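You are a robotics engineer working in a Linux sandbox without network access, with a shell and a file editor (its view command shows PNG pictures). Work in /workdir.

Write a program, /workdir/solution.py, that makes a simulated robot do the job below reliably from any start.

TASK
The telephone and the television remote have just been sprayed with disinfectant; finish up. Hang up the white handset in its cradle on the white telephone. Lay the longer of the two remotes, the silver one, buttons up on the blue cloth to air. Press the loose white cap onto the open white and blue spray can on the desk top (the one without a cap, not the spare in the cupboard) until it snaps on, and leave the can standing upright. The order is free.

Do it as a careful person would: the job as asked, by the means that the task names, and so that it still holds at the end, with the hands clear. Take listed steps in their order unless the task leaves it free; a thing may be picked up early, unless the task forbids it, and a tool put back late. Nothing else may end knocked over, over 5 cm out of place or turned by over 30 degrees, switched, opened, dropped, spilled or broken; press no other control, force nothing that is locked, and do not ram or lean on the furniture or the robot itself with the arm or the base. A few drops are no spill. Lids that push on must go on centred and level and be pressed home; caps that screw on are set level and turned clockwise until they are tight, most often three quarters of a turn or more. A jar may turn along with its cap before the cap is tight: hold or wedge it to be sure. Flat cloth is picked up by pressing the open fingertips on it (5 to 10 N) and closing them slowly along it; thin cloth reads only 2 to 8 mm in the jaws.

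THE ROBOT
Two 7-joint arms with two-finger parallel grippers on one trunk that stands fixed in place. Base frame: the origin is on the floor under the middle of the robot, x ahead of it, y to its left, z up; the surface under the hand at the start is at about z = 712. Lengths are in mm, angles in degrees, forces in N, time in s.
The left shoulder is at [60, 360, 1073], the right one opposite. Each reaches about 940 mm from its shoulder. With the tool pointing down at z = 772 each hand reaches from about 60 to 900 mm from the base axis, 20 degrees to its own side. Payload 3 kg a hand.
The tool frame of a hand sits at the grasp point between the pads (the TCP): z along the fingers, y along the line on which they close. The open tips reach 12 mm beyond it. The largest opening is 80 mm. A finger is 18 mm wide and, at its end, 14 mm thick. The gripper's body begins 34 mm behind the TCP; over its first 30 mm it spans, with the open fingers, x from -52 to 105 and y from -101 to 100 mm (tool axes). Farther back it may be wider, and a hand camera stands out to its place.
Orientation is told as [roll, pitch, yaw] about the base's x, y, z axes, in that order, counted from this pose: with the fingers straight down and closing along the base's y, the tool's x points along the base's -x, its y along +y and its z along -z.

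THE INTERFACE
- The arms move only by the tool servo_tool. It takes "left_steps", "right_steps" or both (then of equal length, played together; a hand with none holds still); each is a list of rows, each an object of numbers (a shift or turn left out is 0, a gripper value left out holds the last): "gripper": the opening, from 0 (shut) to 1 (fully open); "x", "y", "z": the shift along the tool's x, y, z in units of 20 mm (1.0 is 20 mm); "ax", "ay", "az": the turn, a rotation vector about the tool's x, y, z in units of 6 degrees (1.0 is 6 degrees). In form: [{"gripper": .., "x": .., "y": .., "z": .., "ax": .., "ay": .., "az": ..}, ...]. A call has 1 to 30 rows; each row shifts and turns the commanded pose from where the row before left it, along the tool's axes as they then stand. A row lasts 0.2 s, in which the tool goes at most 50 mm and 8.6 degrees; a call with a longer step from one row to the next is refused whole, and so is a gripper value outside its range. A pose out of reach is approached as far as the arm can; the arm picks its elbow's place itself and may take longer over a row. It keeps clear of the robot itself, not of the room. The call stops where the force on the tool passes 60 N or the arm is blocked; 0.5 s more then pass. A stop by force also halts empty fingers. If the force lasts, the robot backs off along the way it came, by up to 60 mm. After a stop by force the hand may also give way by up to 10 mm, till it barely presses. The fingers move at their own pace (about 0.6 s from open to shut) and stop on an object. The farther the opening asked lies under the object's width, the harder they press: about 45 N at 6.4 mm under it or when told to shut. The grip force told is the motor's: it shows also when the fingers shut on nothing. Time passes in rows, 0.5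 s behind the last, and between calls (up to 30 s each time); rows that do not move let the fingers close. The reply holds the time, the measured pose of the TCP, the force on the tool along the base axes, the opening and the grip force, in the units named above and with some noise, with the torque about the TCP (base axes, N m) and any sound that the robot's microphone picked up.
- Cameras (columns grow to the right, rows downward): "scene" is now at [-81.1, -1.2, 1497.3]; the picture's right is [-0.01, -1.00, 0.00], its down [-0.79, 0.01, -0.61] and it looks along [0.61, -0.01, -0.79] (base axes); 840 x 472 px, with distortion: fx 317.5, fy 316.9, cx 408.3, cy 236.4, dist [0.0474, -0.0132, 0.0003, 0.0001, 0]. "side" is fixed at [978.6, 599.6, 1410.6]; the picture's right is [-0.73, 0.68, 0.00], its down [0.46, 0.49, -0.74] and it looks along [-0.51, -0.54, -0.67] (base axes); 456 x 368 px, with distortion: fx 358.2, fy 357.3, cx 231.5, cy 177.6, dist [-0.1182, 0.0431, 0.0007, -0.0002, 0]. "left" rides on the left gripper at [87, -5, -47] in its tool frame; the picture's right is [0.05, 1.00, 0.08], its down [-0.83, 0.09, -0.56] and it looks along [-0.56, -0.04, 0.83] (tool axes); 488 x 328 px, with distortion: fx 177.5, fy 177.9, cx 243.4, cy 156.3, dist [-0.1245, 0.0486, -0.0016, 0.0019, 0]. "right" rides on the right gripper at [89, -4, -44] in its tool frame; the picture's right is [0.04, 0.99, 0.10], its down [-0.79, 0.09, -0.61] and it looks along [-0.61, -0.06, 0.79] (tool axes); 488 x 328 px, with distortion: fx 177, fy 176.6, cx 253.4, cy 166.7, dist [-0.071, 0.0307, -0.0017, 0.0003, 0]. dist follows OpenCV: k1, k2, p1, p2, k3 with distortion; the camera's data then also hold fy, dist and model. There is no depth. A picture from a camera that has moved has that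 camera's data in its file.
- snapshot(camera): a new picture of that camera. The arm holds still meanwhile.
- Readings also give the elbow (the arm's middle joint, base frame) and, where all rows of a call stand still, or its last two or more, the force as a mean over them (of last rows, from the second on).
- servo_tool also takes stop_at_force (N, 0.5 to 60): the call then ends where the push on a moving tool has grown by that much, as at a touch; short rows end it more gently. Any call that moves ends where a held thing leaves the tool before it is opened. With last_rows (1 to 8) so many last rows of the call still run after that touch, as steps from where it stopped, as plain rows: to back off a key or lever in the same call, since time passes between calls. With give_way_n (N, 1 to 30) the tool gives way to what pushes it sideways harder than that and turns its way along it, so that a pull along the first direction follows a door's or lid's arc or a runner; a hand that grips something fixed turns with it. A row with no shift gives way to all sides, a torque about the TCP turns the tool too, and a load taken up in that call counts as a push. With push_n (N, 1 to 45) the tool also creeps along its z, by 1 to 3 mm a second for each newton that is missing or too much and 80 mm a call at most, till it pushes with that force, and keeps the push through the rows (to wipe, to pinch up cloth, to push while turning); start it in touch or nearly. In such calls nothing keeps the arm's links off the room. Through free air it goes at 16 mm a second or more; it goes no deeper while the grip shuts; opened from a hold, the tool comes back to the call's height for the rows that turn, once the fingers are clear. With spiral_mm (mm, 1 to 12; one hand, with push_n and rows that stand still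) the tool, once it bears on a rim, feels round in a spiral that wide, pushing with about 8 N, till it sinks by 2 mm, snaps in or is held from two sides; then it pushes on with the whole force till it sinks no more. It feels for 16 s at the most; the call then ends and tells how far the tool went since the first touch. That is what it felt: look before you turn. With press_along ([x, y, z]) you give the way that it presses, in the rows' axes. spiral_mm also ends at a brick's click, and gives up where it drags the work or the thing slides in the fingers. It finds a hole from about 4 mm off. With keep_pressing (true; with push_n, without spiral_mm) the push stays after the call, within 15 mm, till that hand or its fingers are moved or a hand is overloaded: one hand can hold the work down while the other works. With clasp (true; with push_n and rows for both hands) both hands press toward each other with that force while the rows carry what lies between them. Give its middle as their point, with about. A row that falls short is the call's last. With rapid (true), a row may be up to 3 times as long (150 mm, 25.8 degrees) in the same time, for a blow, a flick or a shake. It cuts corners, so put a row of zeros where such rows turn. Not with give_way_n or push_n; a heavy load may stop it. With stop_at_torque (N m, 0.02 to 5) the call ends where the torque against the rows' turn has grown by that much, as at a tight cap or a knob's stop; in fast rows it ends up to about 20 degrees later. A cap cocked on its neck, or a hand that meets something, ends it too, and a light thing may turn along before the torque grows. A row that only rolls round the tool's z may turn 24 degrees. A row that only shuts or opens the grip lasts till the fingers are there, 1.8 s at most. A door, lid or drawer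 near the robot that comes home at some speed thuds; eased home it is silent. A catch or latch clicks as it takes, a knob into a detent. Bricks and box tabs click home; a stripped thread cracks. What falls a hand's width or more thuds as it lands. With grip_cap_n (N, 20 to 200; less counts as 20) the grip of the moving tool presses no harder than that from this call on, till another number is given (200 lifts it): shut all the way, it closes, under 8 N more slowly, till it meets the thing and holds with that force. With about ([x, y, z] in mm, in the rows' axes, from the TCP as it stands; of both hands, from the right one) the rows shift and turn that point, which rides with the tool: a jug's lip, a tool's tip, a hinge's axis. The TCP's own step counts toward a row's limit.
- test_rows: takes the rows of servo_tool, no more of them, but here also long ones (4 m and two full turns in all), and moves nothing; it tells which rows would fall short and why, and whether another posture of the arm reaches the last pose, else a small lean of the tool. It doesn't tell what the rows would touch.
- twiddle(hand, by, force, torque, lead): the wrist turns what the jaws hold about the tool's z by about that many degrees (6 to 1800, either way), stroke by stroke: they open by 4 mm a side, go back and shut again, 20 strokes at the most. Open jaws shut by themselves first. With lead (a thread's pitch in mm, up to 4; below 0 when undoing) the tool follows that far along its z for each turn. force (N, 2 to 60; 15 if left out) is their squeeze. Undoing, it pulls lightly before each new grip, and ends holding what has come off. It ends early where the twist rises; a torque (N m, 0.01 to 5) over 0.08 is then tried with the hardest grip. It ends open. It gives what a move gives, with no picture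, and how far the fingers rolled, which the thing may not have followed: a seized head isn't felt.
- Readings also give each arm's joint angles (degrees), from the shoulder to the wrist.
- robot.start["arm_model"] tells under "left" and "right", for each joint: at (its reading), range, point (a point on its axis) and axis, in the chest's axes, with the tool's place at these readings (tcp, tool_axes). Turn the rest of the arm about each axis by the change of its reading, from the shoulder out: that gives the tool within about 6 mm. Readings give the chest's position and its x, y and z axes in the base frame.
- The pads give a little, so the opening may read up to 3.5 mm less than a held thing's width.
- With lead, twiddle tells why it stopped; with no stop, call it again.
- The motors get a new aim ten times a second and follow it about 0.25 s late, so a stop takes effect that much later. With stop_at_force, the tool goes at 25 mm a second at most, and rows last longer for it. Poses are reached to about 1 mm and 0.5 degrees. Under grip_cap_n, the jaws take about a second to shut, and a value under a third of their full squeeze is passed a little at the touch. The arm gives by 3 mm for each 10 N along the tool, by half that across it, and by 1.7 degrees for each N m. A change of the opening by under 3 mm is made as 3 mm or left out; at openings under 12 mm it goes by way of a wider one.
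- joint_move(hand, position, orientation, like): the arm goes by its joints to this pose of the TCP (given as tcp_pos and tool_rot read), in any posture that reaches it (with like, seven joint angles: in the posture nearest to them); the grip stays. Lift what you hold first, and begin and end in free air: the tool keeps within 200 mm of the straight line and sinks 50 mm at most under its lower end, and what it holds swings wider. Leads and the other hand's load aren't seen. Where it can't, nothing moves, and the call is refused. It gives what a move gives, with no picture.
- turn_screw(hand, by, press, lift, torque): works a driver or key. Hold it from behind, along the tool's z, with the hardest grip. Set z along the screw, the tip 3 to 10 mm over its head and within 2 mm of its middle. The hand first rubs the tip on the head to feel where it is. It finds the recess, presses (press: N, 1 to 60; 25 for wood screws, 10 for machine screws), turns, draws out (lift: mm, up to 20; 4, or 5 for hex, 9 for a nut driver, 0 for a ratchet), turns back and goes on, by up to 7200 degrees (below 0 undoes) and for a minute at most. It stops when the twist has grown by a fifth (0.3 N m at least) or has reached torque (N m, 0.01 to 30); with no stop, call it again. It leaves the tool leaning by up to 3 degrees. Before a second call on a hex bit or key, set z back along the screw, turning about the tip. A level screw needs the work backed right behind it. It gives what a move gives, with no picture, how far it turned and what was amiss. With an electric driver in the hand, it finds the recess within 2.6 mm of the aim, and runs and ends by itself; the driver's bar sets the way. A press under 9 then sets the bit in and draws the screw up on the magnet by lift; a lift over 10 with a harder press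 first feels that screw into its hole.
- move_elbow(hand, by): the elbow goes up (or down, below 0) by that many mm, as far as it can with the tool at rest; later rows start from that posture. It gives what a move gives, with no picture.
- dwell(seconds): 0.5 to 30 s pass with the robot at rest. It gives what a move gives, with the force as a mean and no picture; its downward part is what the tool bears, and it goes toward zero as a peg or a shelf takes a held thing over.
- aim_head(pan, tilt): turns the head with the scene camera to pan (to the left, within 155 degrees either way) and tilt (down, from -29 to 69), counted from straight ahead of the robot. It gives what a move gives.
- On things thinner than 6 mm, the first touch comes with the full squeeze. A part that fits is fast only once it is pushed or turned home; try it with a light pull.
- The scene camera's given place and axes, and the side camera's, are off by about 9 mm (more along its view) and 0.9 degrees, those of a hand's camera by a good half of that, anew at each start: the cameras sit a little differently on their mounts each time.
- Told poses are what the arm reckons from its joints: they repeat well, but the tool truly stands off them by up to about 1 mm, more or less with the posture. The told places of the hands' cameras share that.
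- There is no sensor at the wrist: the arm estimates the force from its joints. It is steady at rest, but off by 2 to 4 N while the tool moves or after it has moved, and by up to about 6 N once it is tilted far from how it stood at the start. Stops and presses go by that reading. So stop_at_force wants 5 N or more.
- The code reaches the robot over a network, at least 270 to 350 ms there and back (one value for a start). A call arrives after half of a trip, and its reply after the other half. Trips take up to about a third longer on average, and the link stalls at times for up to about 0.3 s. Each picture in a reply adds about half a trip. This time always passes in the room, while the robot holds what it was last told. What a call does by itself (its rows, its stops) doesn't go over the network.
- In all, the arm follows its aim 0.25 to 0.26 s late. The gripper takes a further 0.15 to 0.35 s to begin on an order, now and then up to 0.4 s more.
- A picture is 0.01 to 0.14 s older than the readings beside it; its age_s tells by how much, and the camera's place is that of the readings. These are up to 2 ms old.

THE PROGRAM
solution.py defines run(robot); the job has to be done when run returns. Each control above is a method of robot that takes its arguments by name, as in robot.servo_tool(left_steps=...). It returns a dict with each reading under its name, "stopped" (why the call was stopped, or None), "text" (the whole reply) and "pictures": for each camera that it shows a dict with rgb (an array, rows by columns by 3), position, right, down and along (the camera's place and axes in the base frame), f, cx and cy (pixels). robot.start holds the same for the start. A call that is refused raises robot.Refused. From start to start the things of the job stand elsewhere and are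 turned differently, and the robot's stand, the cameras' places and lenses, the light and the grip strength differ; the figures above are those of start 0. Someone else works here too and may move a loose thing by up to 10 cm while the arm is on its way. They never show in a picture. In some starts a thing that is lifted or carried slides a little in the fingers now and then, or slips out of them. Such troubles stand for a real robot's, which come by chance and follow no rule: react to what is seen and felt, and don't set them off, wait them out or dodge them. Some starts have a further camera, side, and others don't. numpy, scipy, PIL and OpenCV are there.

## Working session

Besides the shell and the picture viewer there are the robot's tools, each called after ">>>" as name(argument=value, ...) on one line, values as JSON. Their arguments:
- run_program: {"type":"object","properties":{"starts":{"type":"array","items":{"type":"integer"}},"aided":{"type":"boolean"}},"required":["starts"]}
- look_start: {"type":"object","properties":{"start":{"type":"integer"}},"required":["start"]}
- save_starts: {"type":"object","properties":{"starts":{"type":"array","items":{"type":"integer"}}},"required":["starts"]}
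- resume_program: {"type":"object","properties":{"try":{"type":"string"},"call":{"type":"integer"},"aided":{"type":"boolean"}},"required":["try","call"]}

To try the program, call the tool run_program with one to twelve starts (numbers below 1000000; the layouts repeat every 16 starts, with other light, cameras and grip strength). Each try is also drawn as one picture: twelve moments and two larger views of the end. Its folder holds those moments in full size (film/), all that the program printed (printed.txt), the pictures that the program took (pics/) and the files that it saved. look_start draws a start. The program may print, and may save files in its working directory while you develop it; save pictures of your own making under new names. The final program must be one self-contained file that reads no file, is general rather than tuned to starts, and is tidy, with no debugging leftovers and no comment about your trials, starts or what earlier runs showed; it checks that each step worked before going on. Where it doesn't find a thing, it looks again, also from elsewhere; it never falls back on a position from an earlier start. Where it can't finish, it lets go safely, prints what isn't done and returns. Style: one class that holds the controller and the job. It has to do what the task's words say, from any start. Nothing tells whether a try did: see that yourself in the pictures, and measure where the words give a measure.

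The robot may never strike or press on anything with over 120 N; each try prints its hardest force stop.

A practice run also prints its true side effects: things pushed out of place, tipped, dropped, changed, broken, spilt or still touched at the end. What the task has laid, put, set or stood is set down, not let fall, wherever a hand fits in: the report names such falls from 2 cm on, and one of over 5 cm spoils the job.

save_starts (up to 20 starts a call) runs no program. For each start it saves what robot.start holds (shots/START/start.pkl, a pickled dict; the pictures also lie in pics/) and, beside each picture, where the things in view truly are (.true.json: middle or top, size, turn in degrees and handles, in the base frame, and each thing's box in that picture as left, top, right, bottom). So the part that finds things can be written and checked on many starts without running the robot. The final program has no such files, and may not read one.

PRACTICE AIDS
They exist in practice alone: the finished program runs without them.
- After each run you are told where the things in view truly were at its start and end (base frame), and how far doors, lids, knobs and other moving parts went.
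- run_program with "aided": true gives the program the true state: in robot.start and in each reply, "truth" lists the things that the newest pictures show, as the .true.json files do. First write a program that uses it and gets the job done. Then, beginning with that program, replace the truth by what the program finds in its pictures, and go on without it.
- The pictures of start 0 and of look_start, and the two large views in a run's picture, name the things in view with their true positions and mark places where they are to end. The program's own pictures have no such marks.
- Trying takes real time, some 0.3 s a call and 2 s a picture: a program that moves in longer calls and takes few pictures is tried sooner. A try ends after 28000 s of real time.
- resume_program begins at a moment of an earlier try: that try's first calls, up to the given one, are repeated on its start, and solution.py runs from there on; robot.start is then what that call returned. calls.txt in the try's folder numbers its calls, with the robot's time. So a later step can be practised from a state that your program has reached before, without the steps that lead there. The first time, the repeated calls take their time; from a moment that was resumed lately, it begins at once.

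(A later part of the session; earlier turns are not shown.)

```bash
cd /workdir && cat dev/p1.py
```

```text
"""Hang up the handset, lay the long remote on the cloth and snap the cap onto the spray can.

The robot surveys the desk with its head and both hand cameras, works out from these pictures how
the cameras truly sit, and finds each thing by fitting its outline. Lengths are in mm, angles in
degrees, forces in N; places are in the base frame unless said otherwise.
"""
from functools import partial
from itertools import product
from types import SimpleNamespace as Record

import cv2
import numpy as np
from scipy.ndimage import binary_opening, gaussian_filter1d, label, maximum_filter
from scipy.optimize import least_squares
from scipy.spatial.distance import cdist
from scipy.spatial.transform import Rotation

UP = np.array([0.0, 0.0, 1.0])
TOOL_DOWN = np.diag([-1.0, 1.0, -1.0])
SIDE = {"left": 1, "right": -1}
OTHER = {"left": "right", "right": "left"}
FULL_OPENING = 80.0
OFF_PICTURE = -99.0


# ---------------------------------------------------------------- geometry

def unit(vectors):
    return vectors / np.maximum(np.linalg.norm(vectors, axis=-1, keepdims=True), 1e-9)


def wrap(angle, period=360.0):
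    return (angle + period / 2) % period - period / 2


def turn(vector):
    """The rotation matrix of a rotation vector."""
    return cv2.Rodrigues(np.radians(np.asarray(vector, float)))[0]


def turn_of(matrix):
    return Rotation.from_matrix(matrix).as_rotvec(degrees=True)


def heading(vector):
    return float(np.degrees(np.arctan2(vector[1], vector[0])))


def changed(record, **fields):
    return Record(**{**vars(record), **fields})


def placed(thing, points):
    """Points of a thing's model, in the base frame."""
    return thing.pos + thing.scale * np.asarray(points, float) @ thing.axes.T


def raised(pose, height):
    return changed(pose, pos=pose.pos + UP * height)


def at_height(pose, z):
    return raised(pose, z - pose.pos[2])


def relative(frame, pose):
    """A pose as seen from another."""
    return changed(pose, pos=(pose.pos - frame.pos) @ frame.axes, axes=frame.axes.T @ pose.axes)


def carried(frame, pose):
    """A pose given relative to another, in the base frame."""
    return changed(pose, pos=frame.pos + frame.axes @ pose.pos, axes=frame.axes @ pose.axes)


def level_distance(a, b):
    return float(np.linalg.norm(a[:2] - b[:2]))


def lean_of(thing):
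    return float(np.degrees(np.arccos(np.clip(thing.axes[2, 2], -1, 1))))


def levelled(thing):
    """A thing set quite upright, if it is nearly so."""
    return changed(thing, axes=turn(UP * heading(thing.axes[:, 0]))) if lean_of(thing) < 10 else thing


def grid(middle, half, step, z):
    """A level grid of points, with x along its rows and y along its columns."""
    xs, ys = (np.arange(middle[i] - half[i], middle[i] + half[i] + 1e-6, step) for i in (0, 1))
    x, y = np.meshgrid(xs, ys, indexing="ij")
    return np.stack([x, y, np.full(x.shape, float(z))], -1)


def spacing_of(plane):
    return plane[1, 0, 0] - plane[0, 0, 0]


# ---------------------------------------------------------------- shapes
# A shape is a list of convex parts. Its origin is under its middle, its x along its length.
# The sizes are nominal: the scale of the workplace is measured.

def slab(half_x, half_y, corner, levels, at=(0, 0)):
    """A block with round corners; levels are (z, inset)."""
    angles = np.radians(np.add.outer(np.arange(4) * 90, np.linspace(0, 90, 9)).ravel())
    rim = np.c_[np.cos(angles), np.sin(angles)]
    centres = np.repeat([[1, 1], [-1, 1], [-1, -1], [1, -1]], 9, 0) * [half_x - corner, half_y - corner]
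    return np.vstack([np.c_[centres + rim * (corner - inset) + at, np.full(36, z)] for z, inset in levels])


def lathe(levels, at=(0, 0)):
    """A round body; levels are (z, radius)."""
    return slab(0, 0, 0, [(z, -radius) for z, radius in levels], at)


def bar(sections):
    """The pieces of a rounded bar; sections are (x, half width, lowest z, highest z)."""
    angles = np.radians(np.arange(0, 360, 15))
    y, z = (np.sign(c) * abs(c) ** 0.7 for c in (np.cos(angles), np.sin(angles)))
    rings = [np.c_[np.full(24, x), y * half, (low + high) / 2 + z * (high - low) / 2]
             for x, half, low, high in sections]
    return [np.vstack(pair) for pair in zip(rings, rings[1:])]


HALF_HANDSET = [(0, 19.6, 21.6, 43), (30, 19.5, 21, 43), (45, 21.7, 20.7, 43), (60, 24.6, 18, 43),
                (75, 25.9, 14, 42), (86, 23.4, 14.4, 39.5), (92, 19, 17.7, 35.5), (95.3, 11, 22, 27.6)]
CLOTH_SIDE, CLOTH_TOP = 145.0, np.array([0.0, 0.0, 4.5])
CRADLE = np.array([0.6, 44.0, 32.0])
CAP_SEAT = np.array([0.0, 0.0, 139.0])
CORD_SOCKET, CORD_PLUG = np.array([-105.0, -12.0, 0.0]), np.array([-105.0, 0.0, 0.0])
DOME = [lathe([(143, 23.5), (146, 23), (153, 15), (159, 16)]), lathe([(159, 8.5), (176, 7.6)])]
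SHAPES = {
    "handset": bar([(-x, *rest) for x, *rest in HALF_HANDSET[:0:-1]] + HALF_HANDSET)
    + [lathe([(0, 21.5), (5, 24), (22, 25.8)], (x, 0)) for x in (-66.6, 66.6)],
    "phone": [slab(102.2, 79, 26, [(5.4, 1), (27.5, 0), (32, 2.3)])]
    + [lathe([(32, 30), (40, 30)], CRADLE[:2] + (x, 0)) for x in (-68, 68)],
    "remote": [slab(101.2, 23, 18, [(2, 3), (8, 0), (18, 0), (22, 1.3)])],
    "cap": [lathe([(0, 27.8), (40, 27.1), (43, 26.4)])],
    "can": [lathe([(0, 31), (93, 31)]), lathe([(134, 30.5), (139, 29)]), *DOME],
    "dome": DOME,
    "green can": [lathe([(0, 31), (147, 31)])],
    "black can": [lathe([(0, 30), (168, 30)])],
    "cloth": [slab(CLOTH_SIDE / 2, CLOTH_SIDE / 2, 2, [(0, 0), (3, 0)])],
}
BOUNDS = {kind: np.array([np.vstack(parts).min(0), np.vstack(parts).max(0)]) for kind, parts in SHAPES.items()}
ROUND = ("cap", "can", "dome", "green can", "black can")
DARK_BANDS = {"can": [(-1, 14), (92, 125)]}
CAN_FRONT = {"can": [(25, 30), (50, 30), (80, 30), (103, 30), (122, 30), (146, 22), (167, 8)],
             "green can": [(z, 28) for z in (15, 50, 90, 120, 140)] + [(147, -22)],
             "black can": [(z, 22) for z in (12, 40, 70, 100, 130, 160)]}
ON_ITS_SIDE = {"cap": [turn(UP * yaw) @ turn([0, 90, 0]) for yaw in range(0, 180, 20)],
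               "handset": [turn([roll, 0, 0]) for roll in (35, -35, 90, -90, 180)]}


def centre_of(thing):
    return placed(thing, BOUNDS[thing.kind].mean(0))


def resting(thing, axes, point):
    """A thing turned to these axes, resting on a level top with its centre over this point of it."""
    thing = changed(thing, pos=np.zeros(3), axes=axes)
    lowest = placed(thing, np.vstack(SHAPES[thing.kind]))[:, 2].min()
    return changed(thing, pos=point - [*centre_of(thing)[:2], lowest])


# ---------------------------------------------------------------- pictures

def make_view(camera, picture):
    axes = Rotation.from_matrix(np.column_stack([picture[k] for k in ("right", "down", "along")])).as_matrix()
    pos = np.array(picture["position"], float)
    rgb = cv2.GaussianBlur(np.asarray(picture["rgb"], np.float32), (0, 0), 0.6)
    return Record(camera=camera, rgb=rgb, grey=rgb.mean(2), told_pos=pos, told_axes=axes, pos=pos, axes=axes,
                  focal=np.array([picture["f"], picture.get("fy", picture["f"])], float),
                  centre=np.array([picture["cx"], picture["cy"]], float),
                  dist=np.array(picture.get("dist", np.zeros(5)), float),
                  clear=np.ones(rgb.shape[:2], np.float32))


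def remount(view, offset):
    """Correct a view's pose by a shift and a turn in the camera's own axes."""
    view.pos = view.told_pos + view.told_axes @ offset[:3]
    view.axes = view.told_axes @ turn(offset[3:])


def project(view, points):
    local = (points - view.pos) @ view.axes
    depth = np.maximum(local[..., 2], 1e-3)
    x, y = np.clip(local[..., 0] / depth, -3, 3), np.clip(local[..., 1] / depth, -3, 3)
    k1, k2, p1, p2, k3 = view.dist
    r = x * x + y * y
    gain = 1 + r * (k1 + r * (k2 + r * k3))
    pixels = np.stack([x * gain + 2 * p1 * x * y + p2 * (r + 2 * x * x),
                       y * gain + p1 * (r + 2 * y * y) + 2 * p2 * x * y], -1) * view.focal + view.centre
    pixels[(depth < 4) | (r > 5) | (1 + 3 * k1 * r + 5 * k2 * r * r < 0.1)] = OFF_PICTURE
    return pixels


def read(image, pixels):
    """An image's values at pixel positions; 0 outside it."""
    where = np.asarray(pixels, np.float32)
    flat = where.ndim == 2
    values = cv2.remap(image, where[None] if flat else where, None, cv2.INTER_LINEAR,
                       borderMode=cv2.BORDER_CONSTANT, borderValue=0)
    return values[0] if flat else values


def blank(view, points):
    """Mark the picture as blocked where the hull of these points lies."""
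    pixels = project(view, points)
    pixels = pixels[pixels[:, 0] != OFF_PICTURE]
    if len(pixels) > 2:
        cv2.fillConvexPoly(view.clear, cv2.convexHull(pixels.astype(np.int32)), 0.0)


def match_patches(views, plane, half=9, reach=30):
    """Pairs of sights of one spot: the two views' numbers and the spot in each camera's axes."""
    step = spacing_of(plane)
    maps = []
    for view in views:
        pixels = project(view, plane)
        usable = (read(view.clear, pixels) > 0.99) & (unit(view.pos - plane)[..., 2] > 0.45)
        usable = cv2.erode(usable.astype(np.uint8), np.ones((2 * half + 3,) * 2, np.uint8), borderValue=0)
        maps.append((read(np.log(view.grey + 20), pixels), usable))
    pairs = []
    for i, (image, usable) in enumerate(maps):
        corners = cv2.goodFeaturesToTrack(image, 150, 0.02, 10, mask=usable, blockSize=9)
        corners = [] if corners is None else corners.reshape(-1, 2).astype(int)
        for (col, row), j in product(corners, range(len(maps))):
            if j == i or not maps[j][1][row, col]:
                continue
            top, left = max(row - half - reach, 0), max(col - half - reach, 0)
            fit = cv2.matchTemplate(maps[j][0][top:row + half + reach + 1, left:col + half + reach + 1],
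                                    image[row - half:row + half + 1, col - half:col + half + 1],
                                    cv2.TM_CCOEFF_NORMED)
            _, best, _, (c, r) = cv2.minMaxLoc(fit)
            near = fit[max(r - 1, 0):r + 2, max(c - 1, 0):c + 2].astype(float)
            fit[max(r - 3, 0):r + 4, max(c - 3, 0):c + 4] = 0
            r, c = top + r + half, left + c + half
            if best < 0.85 or near.size < 9 or 1 - fit.max() < 1.8 * (1 - best) or not maps[j][1][r, c]:
                continue
            cross = (near[2, 2] + near[0, 0] - near[0, 2] - near[2, 0]) / 4
            bend = np.array([[near[:, 1] @ [1, -2, 1], cross], [cross, near[1] @ [1, -2, 1]]])
            if np.linalg.det(bend) > 1e-6:
                shift = np.linalg.solve(bend, [near[0, 1] - near[2, 1], near[1, 0] - near[1, 2]]) * step / 2
                pairs.append([i, j, *((plane[row, col] - views[i].pos) @ views[i].axes),
                              *((plane[r, c] + [*shift, 0] - views[j].pos) @ views[j].axes)])
    return np.array(pairs).reshape(-1, 8)


def solve_mounts(views, pairs):
    """The correction of each camera's mount that makes the paired sight lines meet."""
    first, second = pairs[:, :2].astype(int).T
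    focal = np.array([view.focal[0] for view in views])
    noise = 0.25 * np.hypot(pairs[:, 4] / focal[first], pairs[:, 7] / focal[second])
    cameras = sorted({view.camera for view in views})
    likely = np.concatenate([np.array([4, 4, 8, 0.35, 0.35, 0.35]) * (1 if c in SIDE else 1.8) for c in cameras])

    def misses(offsets):
        for view in views:
            remount(view, offsets.reshape(-1, 6)[cameras.index(view.camera)])
        pos, axes = np.array([view.pos for view in views]), np.array([view.axes for view in views])
        a = np.einsum("nij,nj->ni", axes[first], pairs[:, 2:5])
        b = np.einsum("nij,nj->ni", axes[second], pairs[:, 5:])
        across = unit(np.cross(pos[second] - pos[first], a + b))
        return np.r_[((a - b) * across).sum(1) / noise, offsets / likely]

    offsets = np.zeros(len(likely))
    for tolerance in (8, 3, 1):
        offsets = least_squares(misses, offsets, loss="cauchy", f_scale=tolerance, x_scale=likely).x
    return dict(zip(cameras, offsets.reshape(-1, 6)))


def lowest_level(views, pairs, guess):
    """The lowest height, near the guess, at which many paired sight lines meet."""
    feet, slopes = [], []
    for numbers, sights in ((pairs[:, 0], pairs[:, 2:5]), (pairs[:, 1], pairs[:, 5:])):
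        eyes = np.array([views[int(n)].pos for n in numbers])
        rays = np.array([views[int(n)].axes @ sight for n, sight in zip(numbers, sights)])
        slopes.append(rays / rays[:, 2:])
        feet.append(eyes - slopes[-1] * eyes[:, 2:])
    spread = slopes[0] - slopes[1]
    heights = ((feet[1] - feet[0]) * spread).sum(1) / (spread * spread).sum(1)
    level = np.percentile([guess, *heights[abs(heights - guess) < 60]], 8)
    for width in (3, 2, 2, 1.5, 1.5):
        level = np.average(heights, weights=np.exp(-((heights - level) / width) ** 2) + 1e-30)
    return float(level)


# ---------------------------------------------------------------- outlines

def outline(view, thing, spacing=3.0):
    """Model points on a thing's outline in a view, with their pixels and outward normals."""
    hulls, points, tangents, beyond = [], [], [], []
    for part in SHAPES[thing.kind]:
        local = (placed(thing, part) - view.pos) @ view.axes
        ahead = local[:, 2] > 4
        if ahead.sum() < 3:
            continue
        flat = local[ahead, :2] / local[ahead, 2:] * view.focal[0]
        order = cv2.convexHull(flat.astype(np.float32), returnPoints=False).ravel()
        corners, solid = flat[order], part[ahead][order]
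        sides, solid_sides = np.roll(corners, -1, 0) - corners, np.roll(solid, -1, 0) - solid
        normals = unit(sides[:, ::-1] * [1, -1])
        lengths = np.linalg.norm(sides, axis=1)
        run = np.r_[0, np.cumsum(np.minimum(lengths, 300))]
        along = np.interp(np.arange(spacing / 2, run[-1], spacing), run, np.arange(len(run)))
        side, share = along.astype(int), (along % 1)[:, None]
        hulls.append((normals[lengths > 0.01], (normals * corners).sum(1)[lengths > 0.01]))
        points.append(solid[side] + share * solid_sides[side])
        tangents.append(unit(solid_sides[side]))
        beyond.append(corners[side] + share * sides[side] + 0.3 * normals[side])
    if not hulls:
        return np.zeros((0, 3)), np.zeros((0, 2)), np.zeros((0, 2))
    points, tangents, beyond = np.vstack(points), np.vstack(tangents), np.vstack(beyond)
    keep = ~np.any([(beyond @ normals.T < limits).all(1) for normals, limits in hulls], 0)
    for low, high in DARK_BANDS.get(thing.kind, ()):
        keep &= (points[:, 2] < low) | (points[:, 2] > high)
    pixels = project(view, placed(thing, points[keep]))
    sides = project(view, placed(thing, points[keep] + 0.1 * tangents[keep])) - pixels
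    return points[keep], pixels, unit(sides[:, ::-1] * [1, -1])


def find_edges(view, thing, search):
    """Where light turns to dark across the visible outline, within search mm of it."""
    points, pixels, normals = outline(view, thing)
    if not len(points):
        return None
    seen = (read(view.clear, pixels + 2 * normals) > 0.99) & (read(view.clear, pixels - 2 * normals) > 0.99)
    if seen.sum() < 8:
        return None
    points, pixels, normals = points[seen], pixels[seen], normals[seen]
    per_mm = view.focal[0] / np.linalg.norm(placed(thing, points) - view.pos, axis=1)
    span = np.clip(search * per_mm, 2.0, 40.0)[:, None]
    steps = np.arange(-np.ceil(span.max()) - 3, np.ceil(span.max()) + 3.1, 0.5)
    across = pixels[:, None] + steps[None, :, None] * normals[:, None]
    aside = (normals[:, ::-1] * [1, -1])[:, None]
    profile = np.mean([read(view.grey, across + k * aside) for k in (-1, 0, 1)], 0)
    usable = gaussian_filter1d(np.min([read(view.clear, across + k * aside) for k in (-1, 1)], 0), 1.5) > 0.99
    fall = -2 * gaussian_filter1d(profile, 1.0, order=1)
    contrast = fall / (profile + 10) * usable
    peak = (fall >= np.roll(fall, 1, 1)) & (fall > np.roll(fall, -1, 1)) & (abs(steps) <= span)
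    merit = np.where(peak, contrast, 0) * (1 - 0.6 * (steps / span) ** 2)
    row, best = np.arange(len(points)), np.clip(merit.argmax(1), 1, len(steps) - 2)
    before, at, after = (fall[row, best + k] for k in (-1, 0, 1))
    gap = steps[best] + 0.25 * (before - after) / np.minimum(before - 2 * at + after, -1e-6)
    weight = np.clip((contrast[row, best] - 0.03) / 0.12, 0, 1) * peak[row, best]
    return Record(points=points, pixels=pixels, normals=normals, gap=gap * (weight > 0), weight=weight,
                  noise=np.hypot(0.4, 0.35 * per_mm))


def nudged(thing, move):
    """A thing shifted (3 numbers), turned (3) and grown (1)."""
    return changed(thing, pos=thing.pos + move[:3], axes=turn(move[3:6]) @ thing.axes,
                   scale=thing.scale * (1 + move[6]))


def fit_outline(views, thing, freedoms, searches=(12, 8, 5, 3, 2, 2)):
    """Fit a thing to the edges in the views. Each freedom is a move of a size to be expected.

    The result's support is the share of its visible outline that lies on an edge.
    """
    freedoms = np.asarray(freedoms, float)
    total = np.zeros(len(freedoms))
    for search in searches:
        slopes, gaps, weights, points = [], [], [], []
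        trials = [nudged(thing, 0.01 * move) for move in freedoms]
        for view in views:
            edges = find_edges(view, thing, search)
            if edges is None:
                continue
            slope = np.array([((project(view, placed(trial, edges.points)) - edges.pixels) * edges.normals).sum(1)
                              for trial in trials]).T
            slopes.append(100 * slope / edges.noise[:, None])
            gaps.append(edges.gap / edges.noise)
            weights.append(edges.weight * (abs(slope) < 20).all(1))
            points.append(edges.points)
        if not gaps:
            return changed(thing, support=0.0, seen=0)
        slope, gap, weight = np.vstack(slopes), np.concatenate(gaps), np.concatenate(weights)
        step = np.zeros(len(freedoms))
        for tolerance in np.geomspace(search, max(1.2, search / 4), 5):
            trust = 0.3 * weight / (1 + ((gap - slope @ step) / tolerance) ** 2) ** 2
            step = np.linalg.solve(slope.T @ (slope * trust[:, None]) + np.eye(len(step)),
                                   slope.T @ (trust * gap) - total)
        total += step
        thing = nudged(thing, step @ freedoms)
    on_edge = weight * (abs(gap - slope @ step) < 2)
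    support = on_edge.mean()
    if thing.kind not in ROUND:
        lengthwise = np.vstack(points)[:, 0] / BOUNDS[thing.kind][1, 0]
        ends = [np.mean([*on_edge[end], support, support]) for end in (lengthwise > 0.85, lengthwise < -0.85)]
        support = min(support, (support + min(ends) + 0.15) / 2)
    return changed(thing, support=float(support), seen=len(gap))
```

```bash
cd /workdir && cat dev/p2.py
```

```text
def freedoms(shift=0.0, rise=0.0, tilt=0.0, yaw=0.0, growth=0.0):
    moves = np.diag([shift, shift, rise, tilt, tilt, yaw, growth])
    return moves[moves.any(1)]


# ---------------------------------------------------------------- finding things

def colours(view, points):
    """Log colours of points in a view; NaN where it has no clear sight of them from above."""
    pixels = project(view, points)
    seen = (read(view.clear, pixels) > 0.99) & (unit(view.pos - points)[..., 2] > 0.3)
    return np.where(seen[..., None], np.log(read(view.rgb, pixels) + 12), np.nan)


def quantile(stack, share=0.5):
    """The value that this share of the stack lies under, along its first axis and leaving out NaN."""
    ordered = np.sort(stack, 0)
    rank = share * np.maximum(np.isfinite(ordered).sum(0, keepdims=True) - 1, 0)
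    return sum(np.take_along_axis(ordered, k.astype(int), 0)[0] for k in (np.floor(rank), np.ceil(rank))) / 2


def light_map(views, plane, share=0.5):
    """How much lighter than the desk each point of a plane is; a small share leaves out gloss."""
    maps = [colours(view, plane).mean(2) for view in views]
    return quantile([m - np.nanpercentile(m, 25) if np.isfinite(m).any() else m for m in maps], share)


def blue_map(views, plane):
    """How much bluer than white each point of a plane is."""
    image = quantile([colours(view, plane) for view in views])
    light, blue = image.mean(2), image[..., 2] - image[..., 0]
    return blue - np.median(blue[light >= np.nanpercentile(light, 98.5)]) if np.isfinite(light).any() else blue


def find_cloth(views, plane, scale):
    """The cloth: the largest blue patch, whose pieces may be parted by what lies on it."""
    step = spacing_of(plane)
    blue = blue_map(views, plane + CLOTH_TOP)
    mask = binary_opening(blue > 0.22, iterations=round(8 / step))
    labels, count = label(maximum_filter(mask, round(70 / step)))
    if not count:
        return None
    points = plane[mask & (labels == np.bincount(labels[mask], blue[mask]).argmax())]
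    if not 0.3 < len(points) * (step / CLOTH_SIDE / scale) ** 2 < 2:
        return None
    middle, _, yaw = cv2.minAreaRect(points[:, :2].astype(np.float32))
    return Record(kind="cloth", pos=np.array([*middle, plane[0, 0, 2]]), axes=turn(UP * yaw), scale=scale, sure=True)


def footprint(kind, scale, yaw, step):
    """A template that answers to a light thing on a dark ground."""
    radius = scale * np.linalg.norm(np.vstack(SHAPES[kind])[:, :2], axis=1).max()
    border = round((9 + 0.1 * radius) / step)
    half = int(radius / step) + border + 1
    inside = np.zeros((2 * half + 1,) * 2, np.float32)
    for part in SHAPES[kind]:
        corners = (part @ turn(UP * yaw).T)[:, 1::-1] * scale / step + half
        cv2.fillConvexPoly(inside, cv2.convexHull(np.round(corners * 16).astype(np.int32)), 1.0, shift=4)
    around = cv2.dilate(inside, cv2.getStructuringElement(cv2.MORPH_ELLIPSE, (2 * border + 1,) * 2)) - inside
    return inside / inside.sum() - around / around.sum()


def light_likeness(views, kind, desk, scale, yaws):
    """For each yaw and each point of the desk: how much it looks as if this light thing lay there."""
    light = light_map(views, desk + UP * 0.62 * scale * BOUNDS[kind][1, 2])
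    light = np.clip(np.nan_to_num(light, nan=0.4), 0, None).astype(np.float32)
    return np.array([cv2.filter2D(light, -1, footprint(kind, scale, yaw, spacing_of(desk))) for yaw in yaws])


def can_likeness(views, kind, desk, scale):
    """For each point of the desk: how well the colours above it match those of this can."""
    cues = []
    for view in views:
        ground = colours(view, desk).reshape(-1, 3)
        if np.isnan(ground).all():
            continue
        toward = unit((view.pos - desk) * [1, 1, 0])
        tones = np.array([colours(view, desk + scale * (UP * z + toward * radius)) for z, radius in CAN_FRONT[kind]])
        red, green, blue = np.moveaxis(tones - np.nanpercentile(ground, 35, axis=0), -1, 0)
        light = (red + green + blue) / 3
        if kind == "can":
            label, band, top = light[:3].mean(0), light[3:5].mean(0), light[5:].mean(0)
            cue = np.min([label, top, label - band + 0.1, 1.5 * (blue - red)[3:5].mean(0)], 0)
        elif kind == "green can":
            cue = 1.5 * np.sort(2 * green - red - blue - 0.15, 0)[:3].mean(0)
        else:
            cue = np.sort(np.minimum(3 * (green - red), 2 * (0.25 - light)), 0)[:3].mean(0)
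        cues.append(np.clip(cue, 0, 0.5))
    likeness = np.nansum(cues, 0) / (np.isfinite(cues).sum(0) + 0.5) + np.zeros(desk.shape[:2])
    return cv2.GaussianBlur(likeness, (0, 0), 10 / spacing_of(desk))[None]


def candidates(views, kind, desk, scale, count=5):
    """The likeliest poses of a thing that stands on one of these points of the desk."""
    yaws = np.arange(0, 1 if kind in ROUND else 180, 7.5)
    scores = can_likeness(views, kind, desk, scale) if kind in CAN_FRONT else \
        light_likeness(views, kind, desk, scale, yaws)
    best = scores.max(0)
    peaks = map(tuple, np.argwhere((best == maximum_filter(best, 13)) & (best > 0.08)))
    return [Record(kind=kind, pos=desk[at], axes=turn(UP * yaws[scores[:, at[0], at[1]].argmax()]), scale=scale,
                   likeness=best[at]) for at in sorted(peaks, key=lambda at: -best[at])[:count]]


def without(view, *things):
    """The view with these things marked as blocking it."""
    view = changed(view, clear=view.clear.copy())
    for thing in things:
        parts = SHAPES[thing.kind]
        for part in [np.vstack(parts)] if thing.kind in ROUND else parts:
            blank(view, placed(thing, part + 1.5 * unit(part - part.mean(0))))
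    return view


def turned_round(thing):
    """A thing turned end for end."""
    turned = changed(thing, axes=thing.axes @ turn([0, 180, 0] if thing.kind == "cap" else UP * 180))
    return changed(turned, pos=turned.pos + centre_of(thing) - centre_of(turned))


def tumbled(thing):
    """The poses in which a thing that fell over might lie in its place."""
    return [resting(thing, thing.axes @ axes, thing.pos) for axes in ON_ITS_SIDE.get(thing.kind, ())]


def lightness(views, thing, points):
    """The log brightness at points of a thing's model, as the darker views have it."""
    tones = np.array([colours(view, placed(thing, points)).mean(1) for view in views])
    seen = np.isfinite(tones).any(0)
    return np.nanpercentile(tones[:, seen], 30, axis=0).mean() if seen.any() else np.nan


def hollowness(view, cap):
    """How much a view speaks for the cap's open end being where the model has it: a light rim, an uneven inside."""
    eye = (view.pos - cap.pos) @ cap.axes
    rim = lathe([(0, 1.0)])
    tones = colours(view, placed(cap, rim * np.reshape([6, 12, 18, 20, 22, 24, 25, 26, 27], (-1, 1, 1)))).mean(2)
    if unit(eye)[2] > -0.25 or np.isnan(tones).any():
        return 0.0
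    ridge = (tones[5:].max(0) - tones[2:5].mean(0))[rim @ unit(eye) < 0.1].mean()
    sharpness = view.focal[0] * eye[2] / (eye @ eye)
    return 5 * sharpness ** 2 * float(np.clip(ridge + tones[:3].std() - 0.14, -0.15, 0.15))


def right_way_round(views, thing):
    """Tell a thing's two ends apart: the handset's by its cord, the phone's by its display, the cap's by its hollow."""
    ways = (thing, turned_round(thing))
    if thing.kind == "handset":
        views = [without(view, thing) for view in views]
        tones = np.array([[lightness(views, way, [(x, y, 17) for x in (-100, -103, -106, -110)])
                           for y in (0, -16, 16)] for way in ways])
        merits = tones[:, 0] - 0.6 * np.fmin(tones[:, 1], tones[:, 2])
    elif thing.kind == "phone":
        merits = [-lightness(views, way, [(x, y, 32) for x in (62, 74) for y in (-15, -28, -42, -55)]) for way in ways]
    elif thing.kind == "cap":
        merits = [sum(hollowness(view, way) for view in views) for way in ways]
    else:
        merits = [1.0, 0.0]
    return changed(ways[int(merits[1] > merits[0])], sure=bool(abs(merits[0] - merits[1]) > 0.2))


def shows_buttons(views, remote):
    keys = [(x, y, 23) for x in (41, 59) for y in (-10.5, 10.5)]
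    face = [(x, 0, 22) for x in (50, 68, 72, 90)]
    return any(lightness(views, way, face) - lightness(views, way, keys) > 0.15
               for way in (remote, turned_round(remote)))
```

```bash
cd /workdir && cat dev/p3.py
```

```text
# ---------------------------------------------------------------- the arms

SHOULDER = {hand: np.array([60.0, 360.0 * side, 1073.0]) for hand, side in SIDE.items()}
FLANGE_BACK, WRIST_OFFSET, FOREARM_OFFSET, LIMB_RADIUS = 207.0, 88.0, 62.0, 54.0
EASY_STRETCH, FULL_STRETCH = 675.0, 714.0
PALM = ((-22, -102, -110), (22, 102, -34))
HAND_BOXES = [PALM, ((-54, -48, -110), (32, 48, -49)), ((30, -28, -115), (106, 22, -36)),
              ((-60, -60, -210), (60, 60, -105))]
# Where things may be held: each hold is (x, z, roll, width); the pitches lean the tool about its closing line.
GRIPS = {
    "handset": Record(holds=[(x, 31, 0, 38 + (x / 27) ** 4) for x in (0, -15, 15, -28, 28, -38, 38)]
                      + [(0, 32, 90, 21), (0, 32, -90, 21), (0, 31, 180, 38)],
                      pitches=(0, 10, 18, 25, 32), setbacks=(0, 6)),
    "remote": Record(holds=[(x, 15, 0, 46.5) for x in (0, -15, 15, -30, 30)], pitches=(0, 10, 20), setbacks=(0,)),
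    "cap": Record(holds=[(0, 24, 0, 53.5)], pitches=range(-180, 180, 12), setbacks=(2, 6, 10)),
}
FINGER_ROOM, FINGERTIP = 15.0, 12.0


def tool_pose(pos, yaw, pitch=0.0, roll=0.0):
    return Record(pos=np.array(pos, float), axes=turn(UP * yaw) @ turn([0, pitch, 0]) @ turn([roll, 0, 0]) @ TOOL_DOWN)


def angles_of(hand, pose):
    """Yaw, pitch and roll, with the yaw counted within the range that the wrist turns through."""
    roll, pitch, yaw = Rotation.from_matrix(pose.axes @ TOOL_DOWN).as_euler("xyz", degrees=True)
    midway = heading(pose.pos - SHOULDER[hand]) - 45 * SIDE[hand]
    return np.array([midway + wrap(yaw - midway), pitch, roll])


def arm_at(hand, pose):
    """Where flange and wrist are at a tool pose, how far the arm stretches and its wrist twists."""
    flange = pose.pos - FLANGE_BACK * pose.axes[:, 2]
    inward = unit((SHOULDER[hand] - flange) @ pose.axes * [1, 1, 0])
    wrist = flange + WRIST_OFFSET * pose.axes @ inward
    return Record(flange=flange, wrist=wrist, stretch=np.linalg.norm(wrist - SHOULDER[hand]),
                  twist=abs(wrap(heading(inward) + 45 * SIDE[hand])))


def drawn_in(hand, pose, stretch=FULL_STRETCH - 10):
    """The pose, shifted level toward the shoulder as far as is needed to reach it."""
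    for _ in range(4):
        excess = max(arm_at(hand, pose).stretch - stretch, 0)
        pose = changed(pose, pos=pose.pos + excess * unit((SHOULDER[hand] - pose.pos) * [1, 1, 0]))
    return pose


def between(hand, start, end, shares):
    """Tool poses at these shares of the way from start to end."""
    first, last = angles_of(hand, start), angles_of(hand, end)
    return [tool_pose(start.pos + share * (end.pos - start.pos), *(first + share * (last - first)))
            for share in shares]


def rows_through(poses):
    steps = [relative(a, b) for a, b in zip(poses, poses[1:])]
    return [dict(zip(("x", "y", "z", "ax", "ay", "az"), np.r_[step.pos / 20, turn_of(step.axes) / 6].tolist()))
            for step in steps]


def finger_boxes(opening):
    return [np.sort([(-10, side * opening / 2, -34), (10, side * (opening / 2 + thickness), end)], 0)
            for side in (1, -1) for thickness, end in ((14, FINGERTIP), (27, -FINGERTIP))]


def box_points(box, margin):
    """A lattice of points that fills a box and a margin round it."""
    return np.array(list(product(*np.linspace(np.subtract(box[0], margin), np.add(box[1], margin), 7).T)))


def gap_between(frame, boxes, points):
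    """The least distance between points and boxes that are given relative to a frame."""
    local = ((points - frame.pos) @ frame.axes)[:, None]
    low, high = np.array(boxes).transpose(1, 0, 2)
    outside = np.maximum(np.maximum(low - local, local - high), 0)
    return float(np.sqrt((outside * outside).sum(2).min(initial=1e6)))


def box_of(thing):
    return [thing.scale * BOUNDS[thing.kind]]


def surface_of(thing):
    """Points that stand for a thing when keeping clear of it."""
    points = []
    for part in SHAPES[thing.kind]:
        rim = cv2.convexHull(part[:, :2].astype(np.float32))[:, 0]
        rim = np.vstack([rim, rim[:1]])
        run = np.r_[0, np.cumsum(np.linalg.norm(np.diff(rim, axis=0), axis=1))]
        rim = np.column_stack([np.interp(np.arange(0, run[-1], 14), run, column) for column in rim.T])
        top = part[:, 2].max()
        rings = [(1, z) for z in np.arange(top, part[:, 2].min(), -30)] + [(0.6, top), (0.2, top)]
        points += [np.c_[rim.mean(0) + size * (rim - rim.mean(0)), np.full(len(rim), z)] for size, z in rings]
    points = np.vstack(points)
    return placed(thing, points[np.unique(np.round(points / 12), axis=0, return_index=True)[1]])


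def clearances(hand, pose, opening, obstacles):
    """How far the hand, the wrist and the forearm stay from the desk and from each thing on it."""
    arm = arm_at(hand, pose)
    forearm = np.linspace(arm.wrist, 0.7 * arm.wrist + 0.3 * SHOULDER[hand], 6)
    inner_side = SIDE[hand] * unit(np.cross(arm.wrist - arm.flange, pose.axes[:, 2]))
    limbs = np.vstack([arm.flange, (arm.flange + arm.wrist) / 2, forearm, forearm + FOREARM_OFFSET * inner_side])
    lowest = min(pose.pos[2] + (HAND_BOXES * pose.axes[2]).min(1).sum(1).min(), limbs[:, 2].min() - LIMB_RADIUS)
    boxes = HAND_BOXES + finger_boxes(opening)
    return np.array([lowest - obstacles.desk]
                    + [min(gap_between(pose, boxes, points), cdist(limbs, points).min() - LIMB_RADIUS)
                       for points in obstacles.things if level_distance(points[0], pose.pos) < 520])


def strain(hand, pose, opening, obstacles):
    """What a tool pose costs in lean, stretch, twist and nearness to things; infinite if it won't do."""
    lean = 180 - lean_of(pose)
    if lean > 62:
        return np.inf
    arm = arm_at(hand, pose)
    if arm.stretch > FULL_STRETCH or arm.twist > 152:
        return np.inf
    gaps = clearances(hand, pose, opening, obstacles)
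    if gaps.min() < 5:
        return np.inf
    excesses = np.r_[lean / 17, (arm.stretch - EASY_STRETCH) / 8, (arm.twist - 115) / 20, (28 - gaps) / 5]
    return float((np.maximum(excesses, 0) ** 2).sum())


def grasps_of(thing):
    """The ways to hold a thing: tool poses relative to it, each with a hand, an opening and a cost."""
    grip, own = GRIPS[thing.kind], np.vstack(SHAPES[thing.kind]) * thing.scale
    yaws = range(0, 360, 20 if thing.kind in ROUND else 180)
    grasps = []
    for yaw, (x, z, roll, width), pitch in product(yaws, grip.holds, grip.pitches):
        axes = turn([roll, 0, 0]) @ tool_pose(UP, yaw, pitch).axes
        poses = [Record(pos=np.array([x, 0, z]) * thing.scale - setback * axes[:, 2], axes=axes)
                 for setback in grip.setbacks]
        grasps += [changed(pose, hand=hand, yaw=yaw, width=width * thing.scale, cost=(x / 12) ** 2,
                           opening=min(width * thing.scale + FINGER_ROOM, FULL_OPENING))
                   for pose in poses if gap_between(pose, HAND_BOXES, own) > 2.5 for hand in SIDE][:2]
    return grasps


def held_by(grasp, thing):
    """A thing's pose relative to the tool that holds it by this grasp."""
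    return relative(grasp, relative(thing, thing))


def presses_on(handset):
    """The ways to press fingertips on the handset's back, so as to slide it; in the form of grasps."""
    top = BOUNDS["handset"][1, 2] * handset.scale + FINGERTIP
    places = [*product((0, -25, 25), (90, 270), [46]), *product((-62, 62), (0, 180), [0])]
    return [changed(tool_pose([x * handset.scale, 0, top], yaw, pitch), hand=hand, width=None, opening=opening,
                    cost=10 + (x / 20) ** 2)
            for hand, (x, yaw, opening), pitch in product(SIDE, places, (0, 5, 10, 20, 30, 40, 48))]


def workable(thing, grasps, obstacles):
    """The grasps that work on a thing where it lies, cheapest first."""
    rated = [changed(grasp, cost=grasp.cost + strain(grasp.hand, carried(thing, grasp), grasp.opening, obstacles))
             for grasp in grasps]
    return sorted((grasp for grasp in rated if grasp.cost < np.inf), key=lambda grasp: grasp.cost)


def swing_cost(grasp, start, end):
    """A cost for the turn of the wrist between two poses of a thing; the handset winds up its cord."""
    first, last = (angles_of(grasp.hand, carried(pose, grasp))[0] for pose in (start, end))
    return ((last - first) / (45 if start.kind == "handset" else 90)) ** 2


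def transfers(thing, grasps, goals, obstacles, slack=15.0):
    """The cheapest ways to take a thing by one of its workable grasps to one of the goals."""
    found, best = [], np.inf
    for grasp, goal in product(grasps, goals):
        if grasp.cost + goal.cost > best + slack:
            continue
        if thing.kind in ROUND:
            goal = changed(goal, axes=goal.axes @ turn(UP * -grasp.yaw))
        cost = grasp.cost + goal.cost + strain(grasp.hand, carried(goal, grasp), grasp.opening, obstacles)
        if cost < np.inf:
            found.append(Record(grasp=grasp, goal=goal, cost=cost + swing_cost(grasp, thing, goal)))
            best = min(best, found[-1].cost)
    return sorted(found, key=lambda way: way.cost)


def varied(grasps):
    """The two cheapest grasps for each hand, each side from which it comes and each part of the thing."""
    groups = {}
    for grasp in sorted(grasps, key=lambda grasp: grasp.cost):
        groups.setdefault((grasp.hand, *np.round(grasp.axes[:, 1:].flat), round(grasp.pos[0] / 45)), []).append(grasp)
    return sorted((grasp for group in groups.values() for grasp in group[:2]), key=lambda grasp: grasp.cost)


def relays(thing, firsts, stops, goals, obstacles):
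    """Ways to take a thing to a stop from which a new grasp has it easier to take it on toward a goal."""
    seconds = varied(changed(grasp, cost=grasp.cost + min(
        70, *(strain(grasp.hand, carried(goal, grasp), grasp.opening, obstacles) for goal in goals[:18])))
        for grasp in grasps_of(thing) if grasp.axes[2, 2] < -0.45)

    def prospect(pose):
        return min((grasp.cost + (swing_cost(grasp, pose, goals[0]) if len(goals) == 1 else 0)
                    for grasp in workable(pose, seconds, obstacles)), default=np.inf)

    found, best, present = [], np.inf, prospect(thing)
    for stop in sorted(stops, key=lambda stop: stop.cost):
        if not firsts or stop.cost + firsts[0].cost + seconds[0].cost > best + 10:
            break
        onward = prospect(stop)
        if onward < present - 10 and stop.cost + firsts[0].cost + onward < best + 10:
            found += transfers(thing, firsts, [changed(stop, cost=stop.cost + onward)], obstacles, 0)[:1]
            best = min([way.cost for way in found], default=np.inf)
    return found


def way_is_clear(hand, start, end, held, opening, obstacles, margin):
    """Whether the hand and what it moves stay clear of the obstacles between two tool poses."""
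    everything = np.vstack(obstacles.things)
    for pose in between(hand, start, end, np.linspace(0, 1, 21)):
        pose = drawn_in(hand, pose, FULL_STRETCH)
        if min(*clearances(hand, pose, opening, obstacles),
               gap_between(carried(pose, held), box_of(held), everything)) < margin:
            return False
    return True


def slides_freely(thing, stop, points):
    """Whether a thing can be drawn over the desk to a stop, by less than a third of a turn, past these points."""
    swing = wrap(heading(stop.axes[:, 0]) - heading(thing.axes[:, 0]))
    leeway = min(gap_between(thing, box_of(thing), points) - 2, 8)
    poses = (Record(pos=thing.pos + share * (stop.pos - thing.pos), axes=turn(UP * share * swing) @ thing.axes)
             for share in np.arange(0.1, 1, 0.1))
    return abs(swing) < 120 and all(gap_between(pose, box_of(thing), points) > max(leeway, 0) for pose in poses)
```

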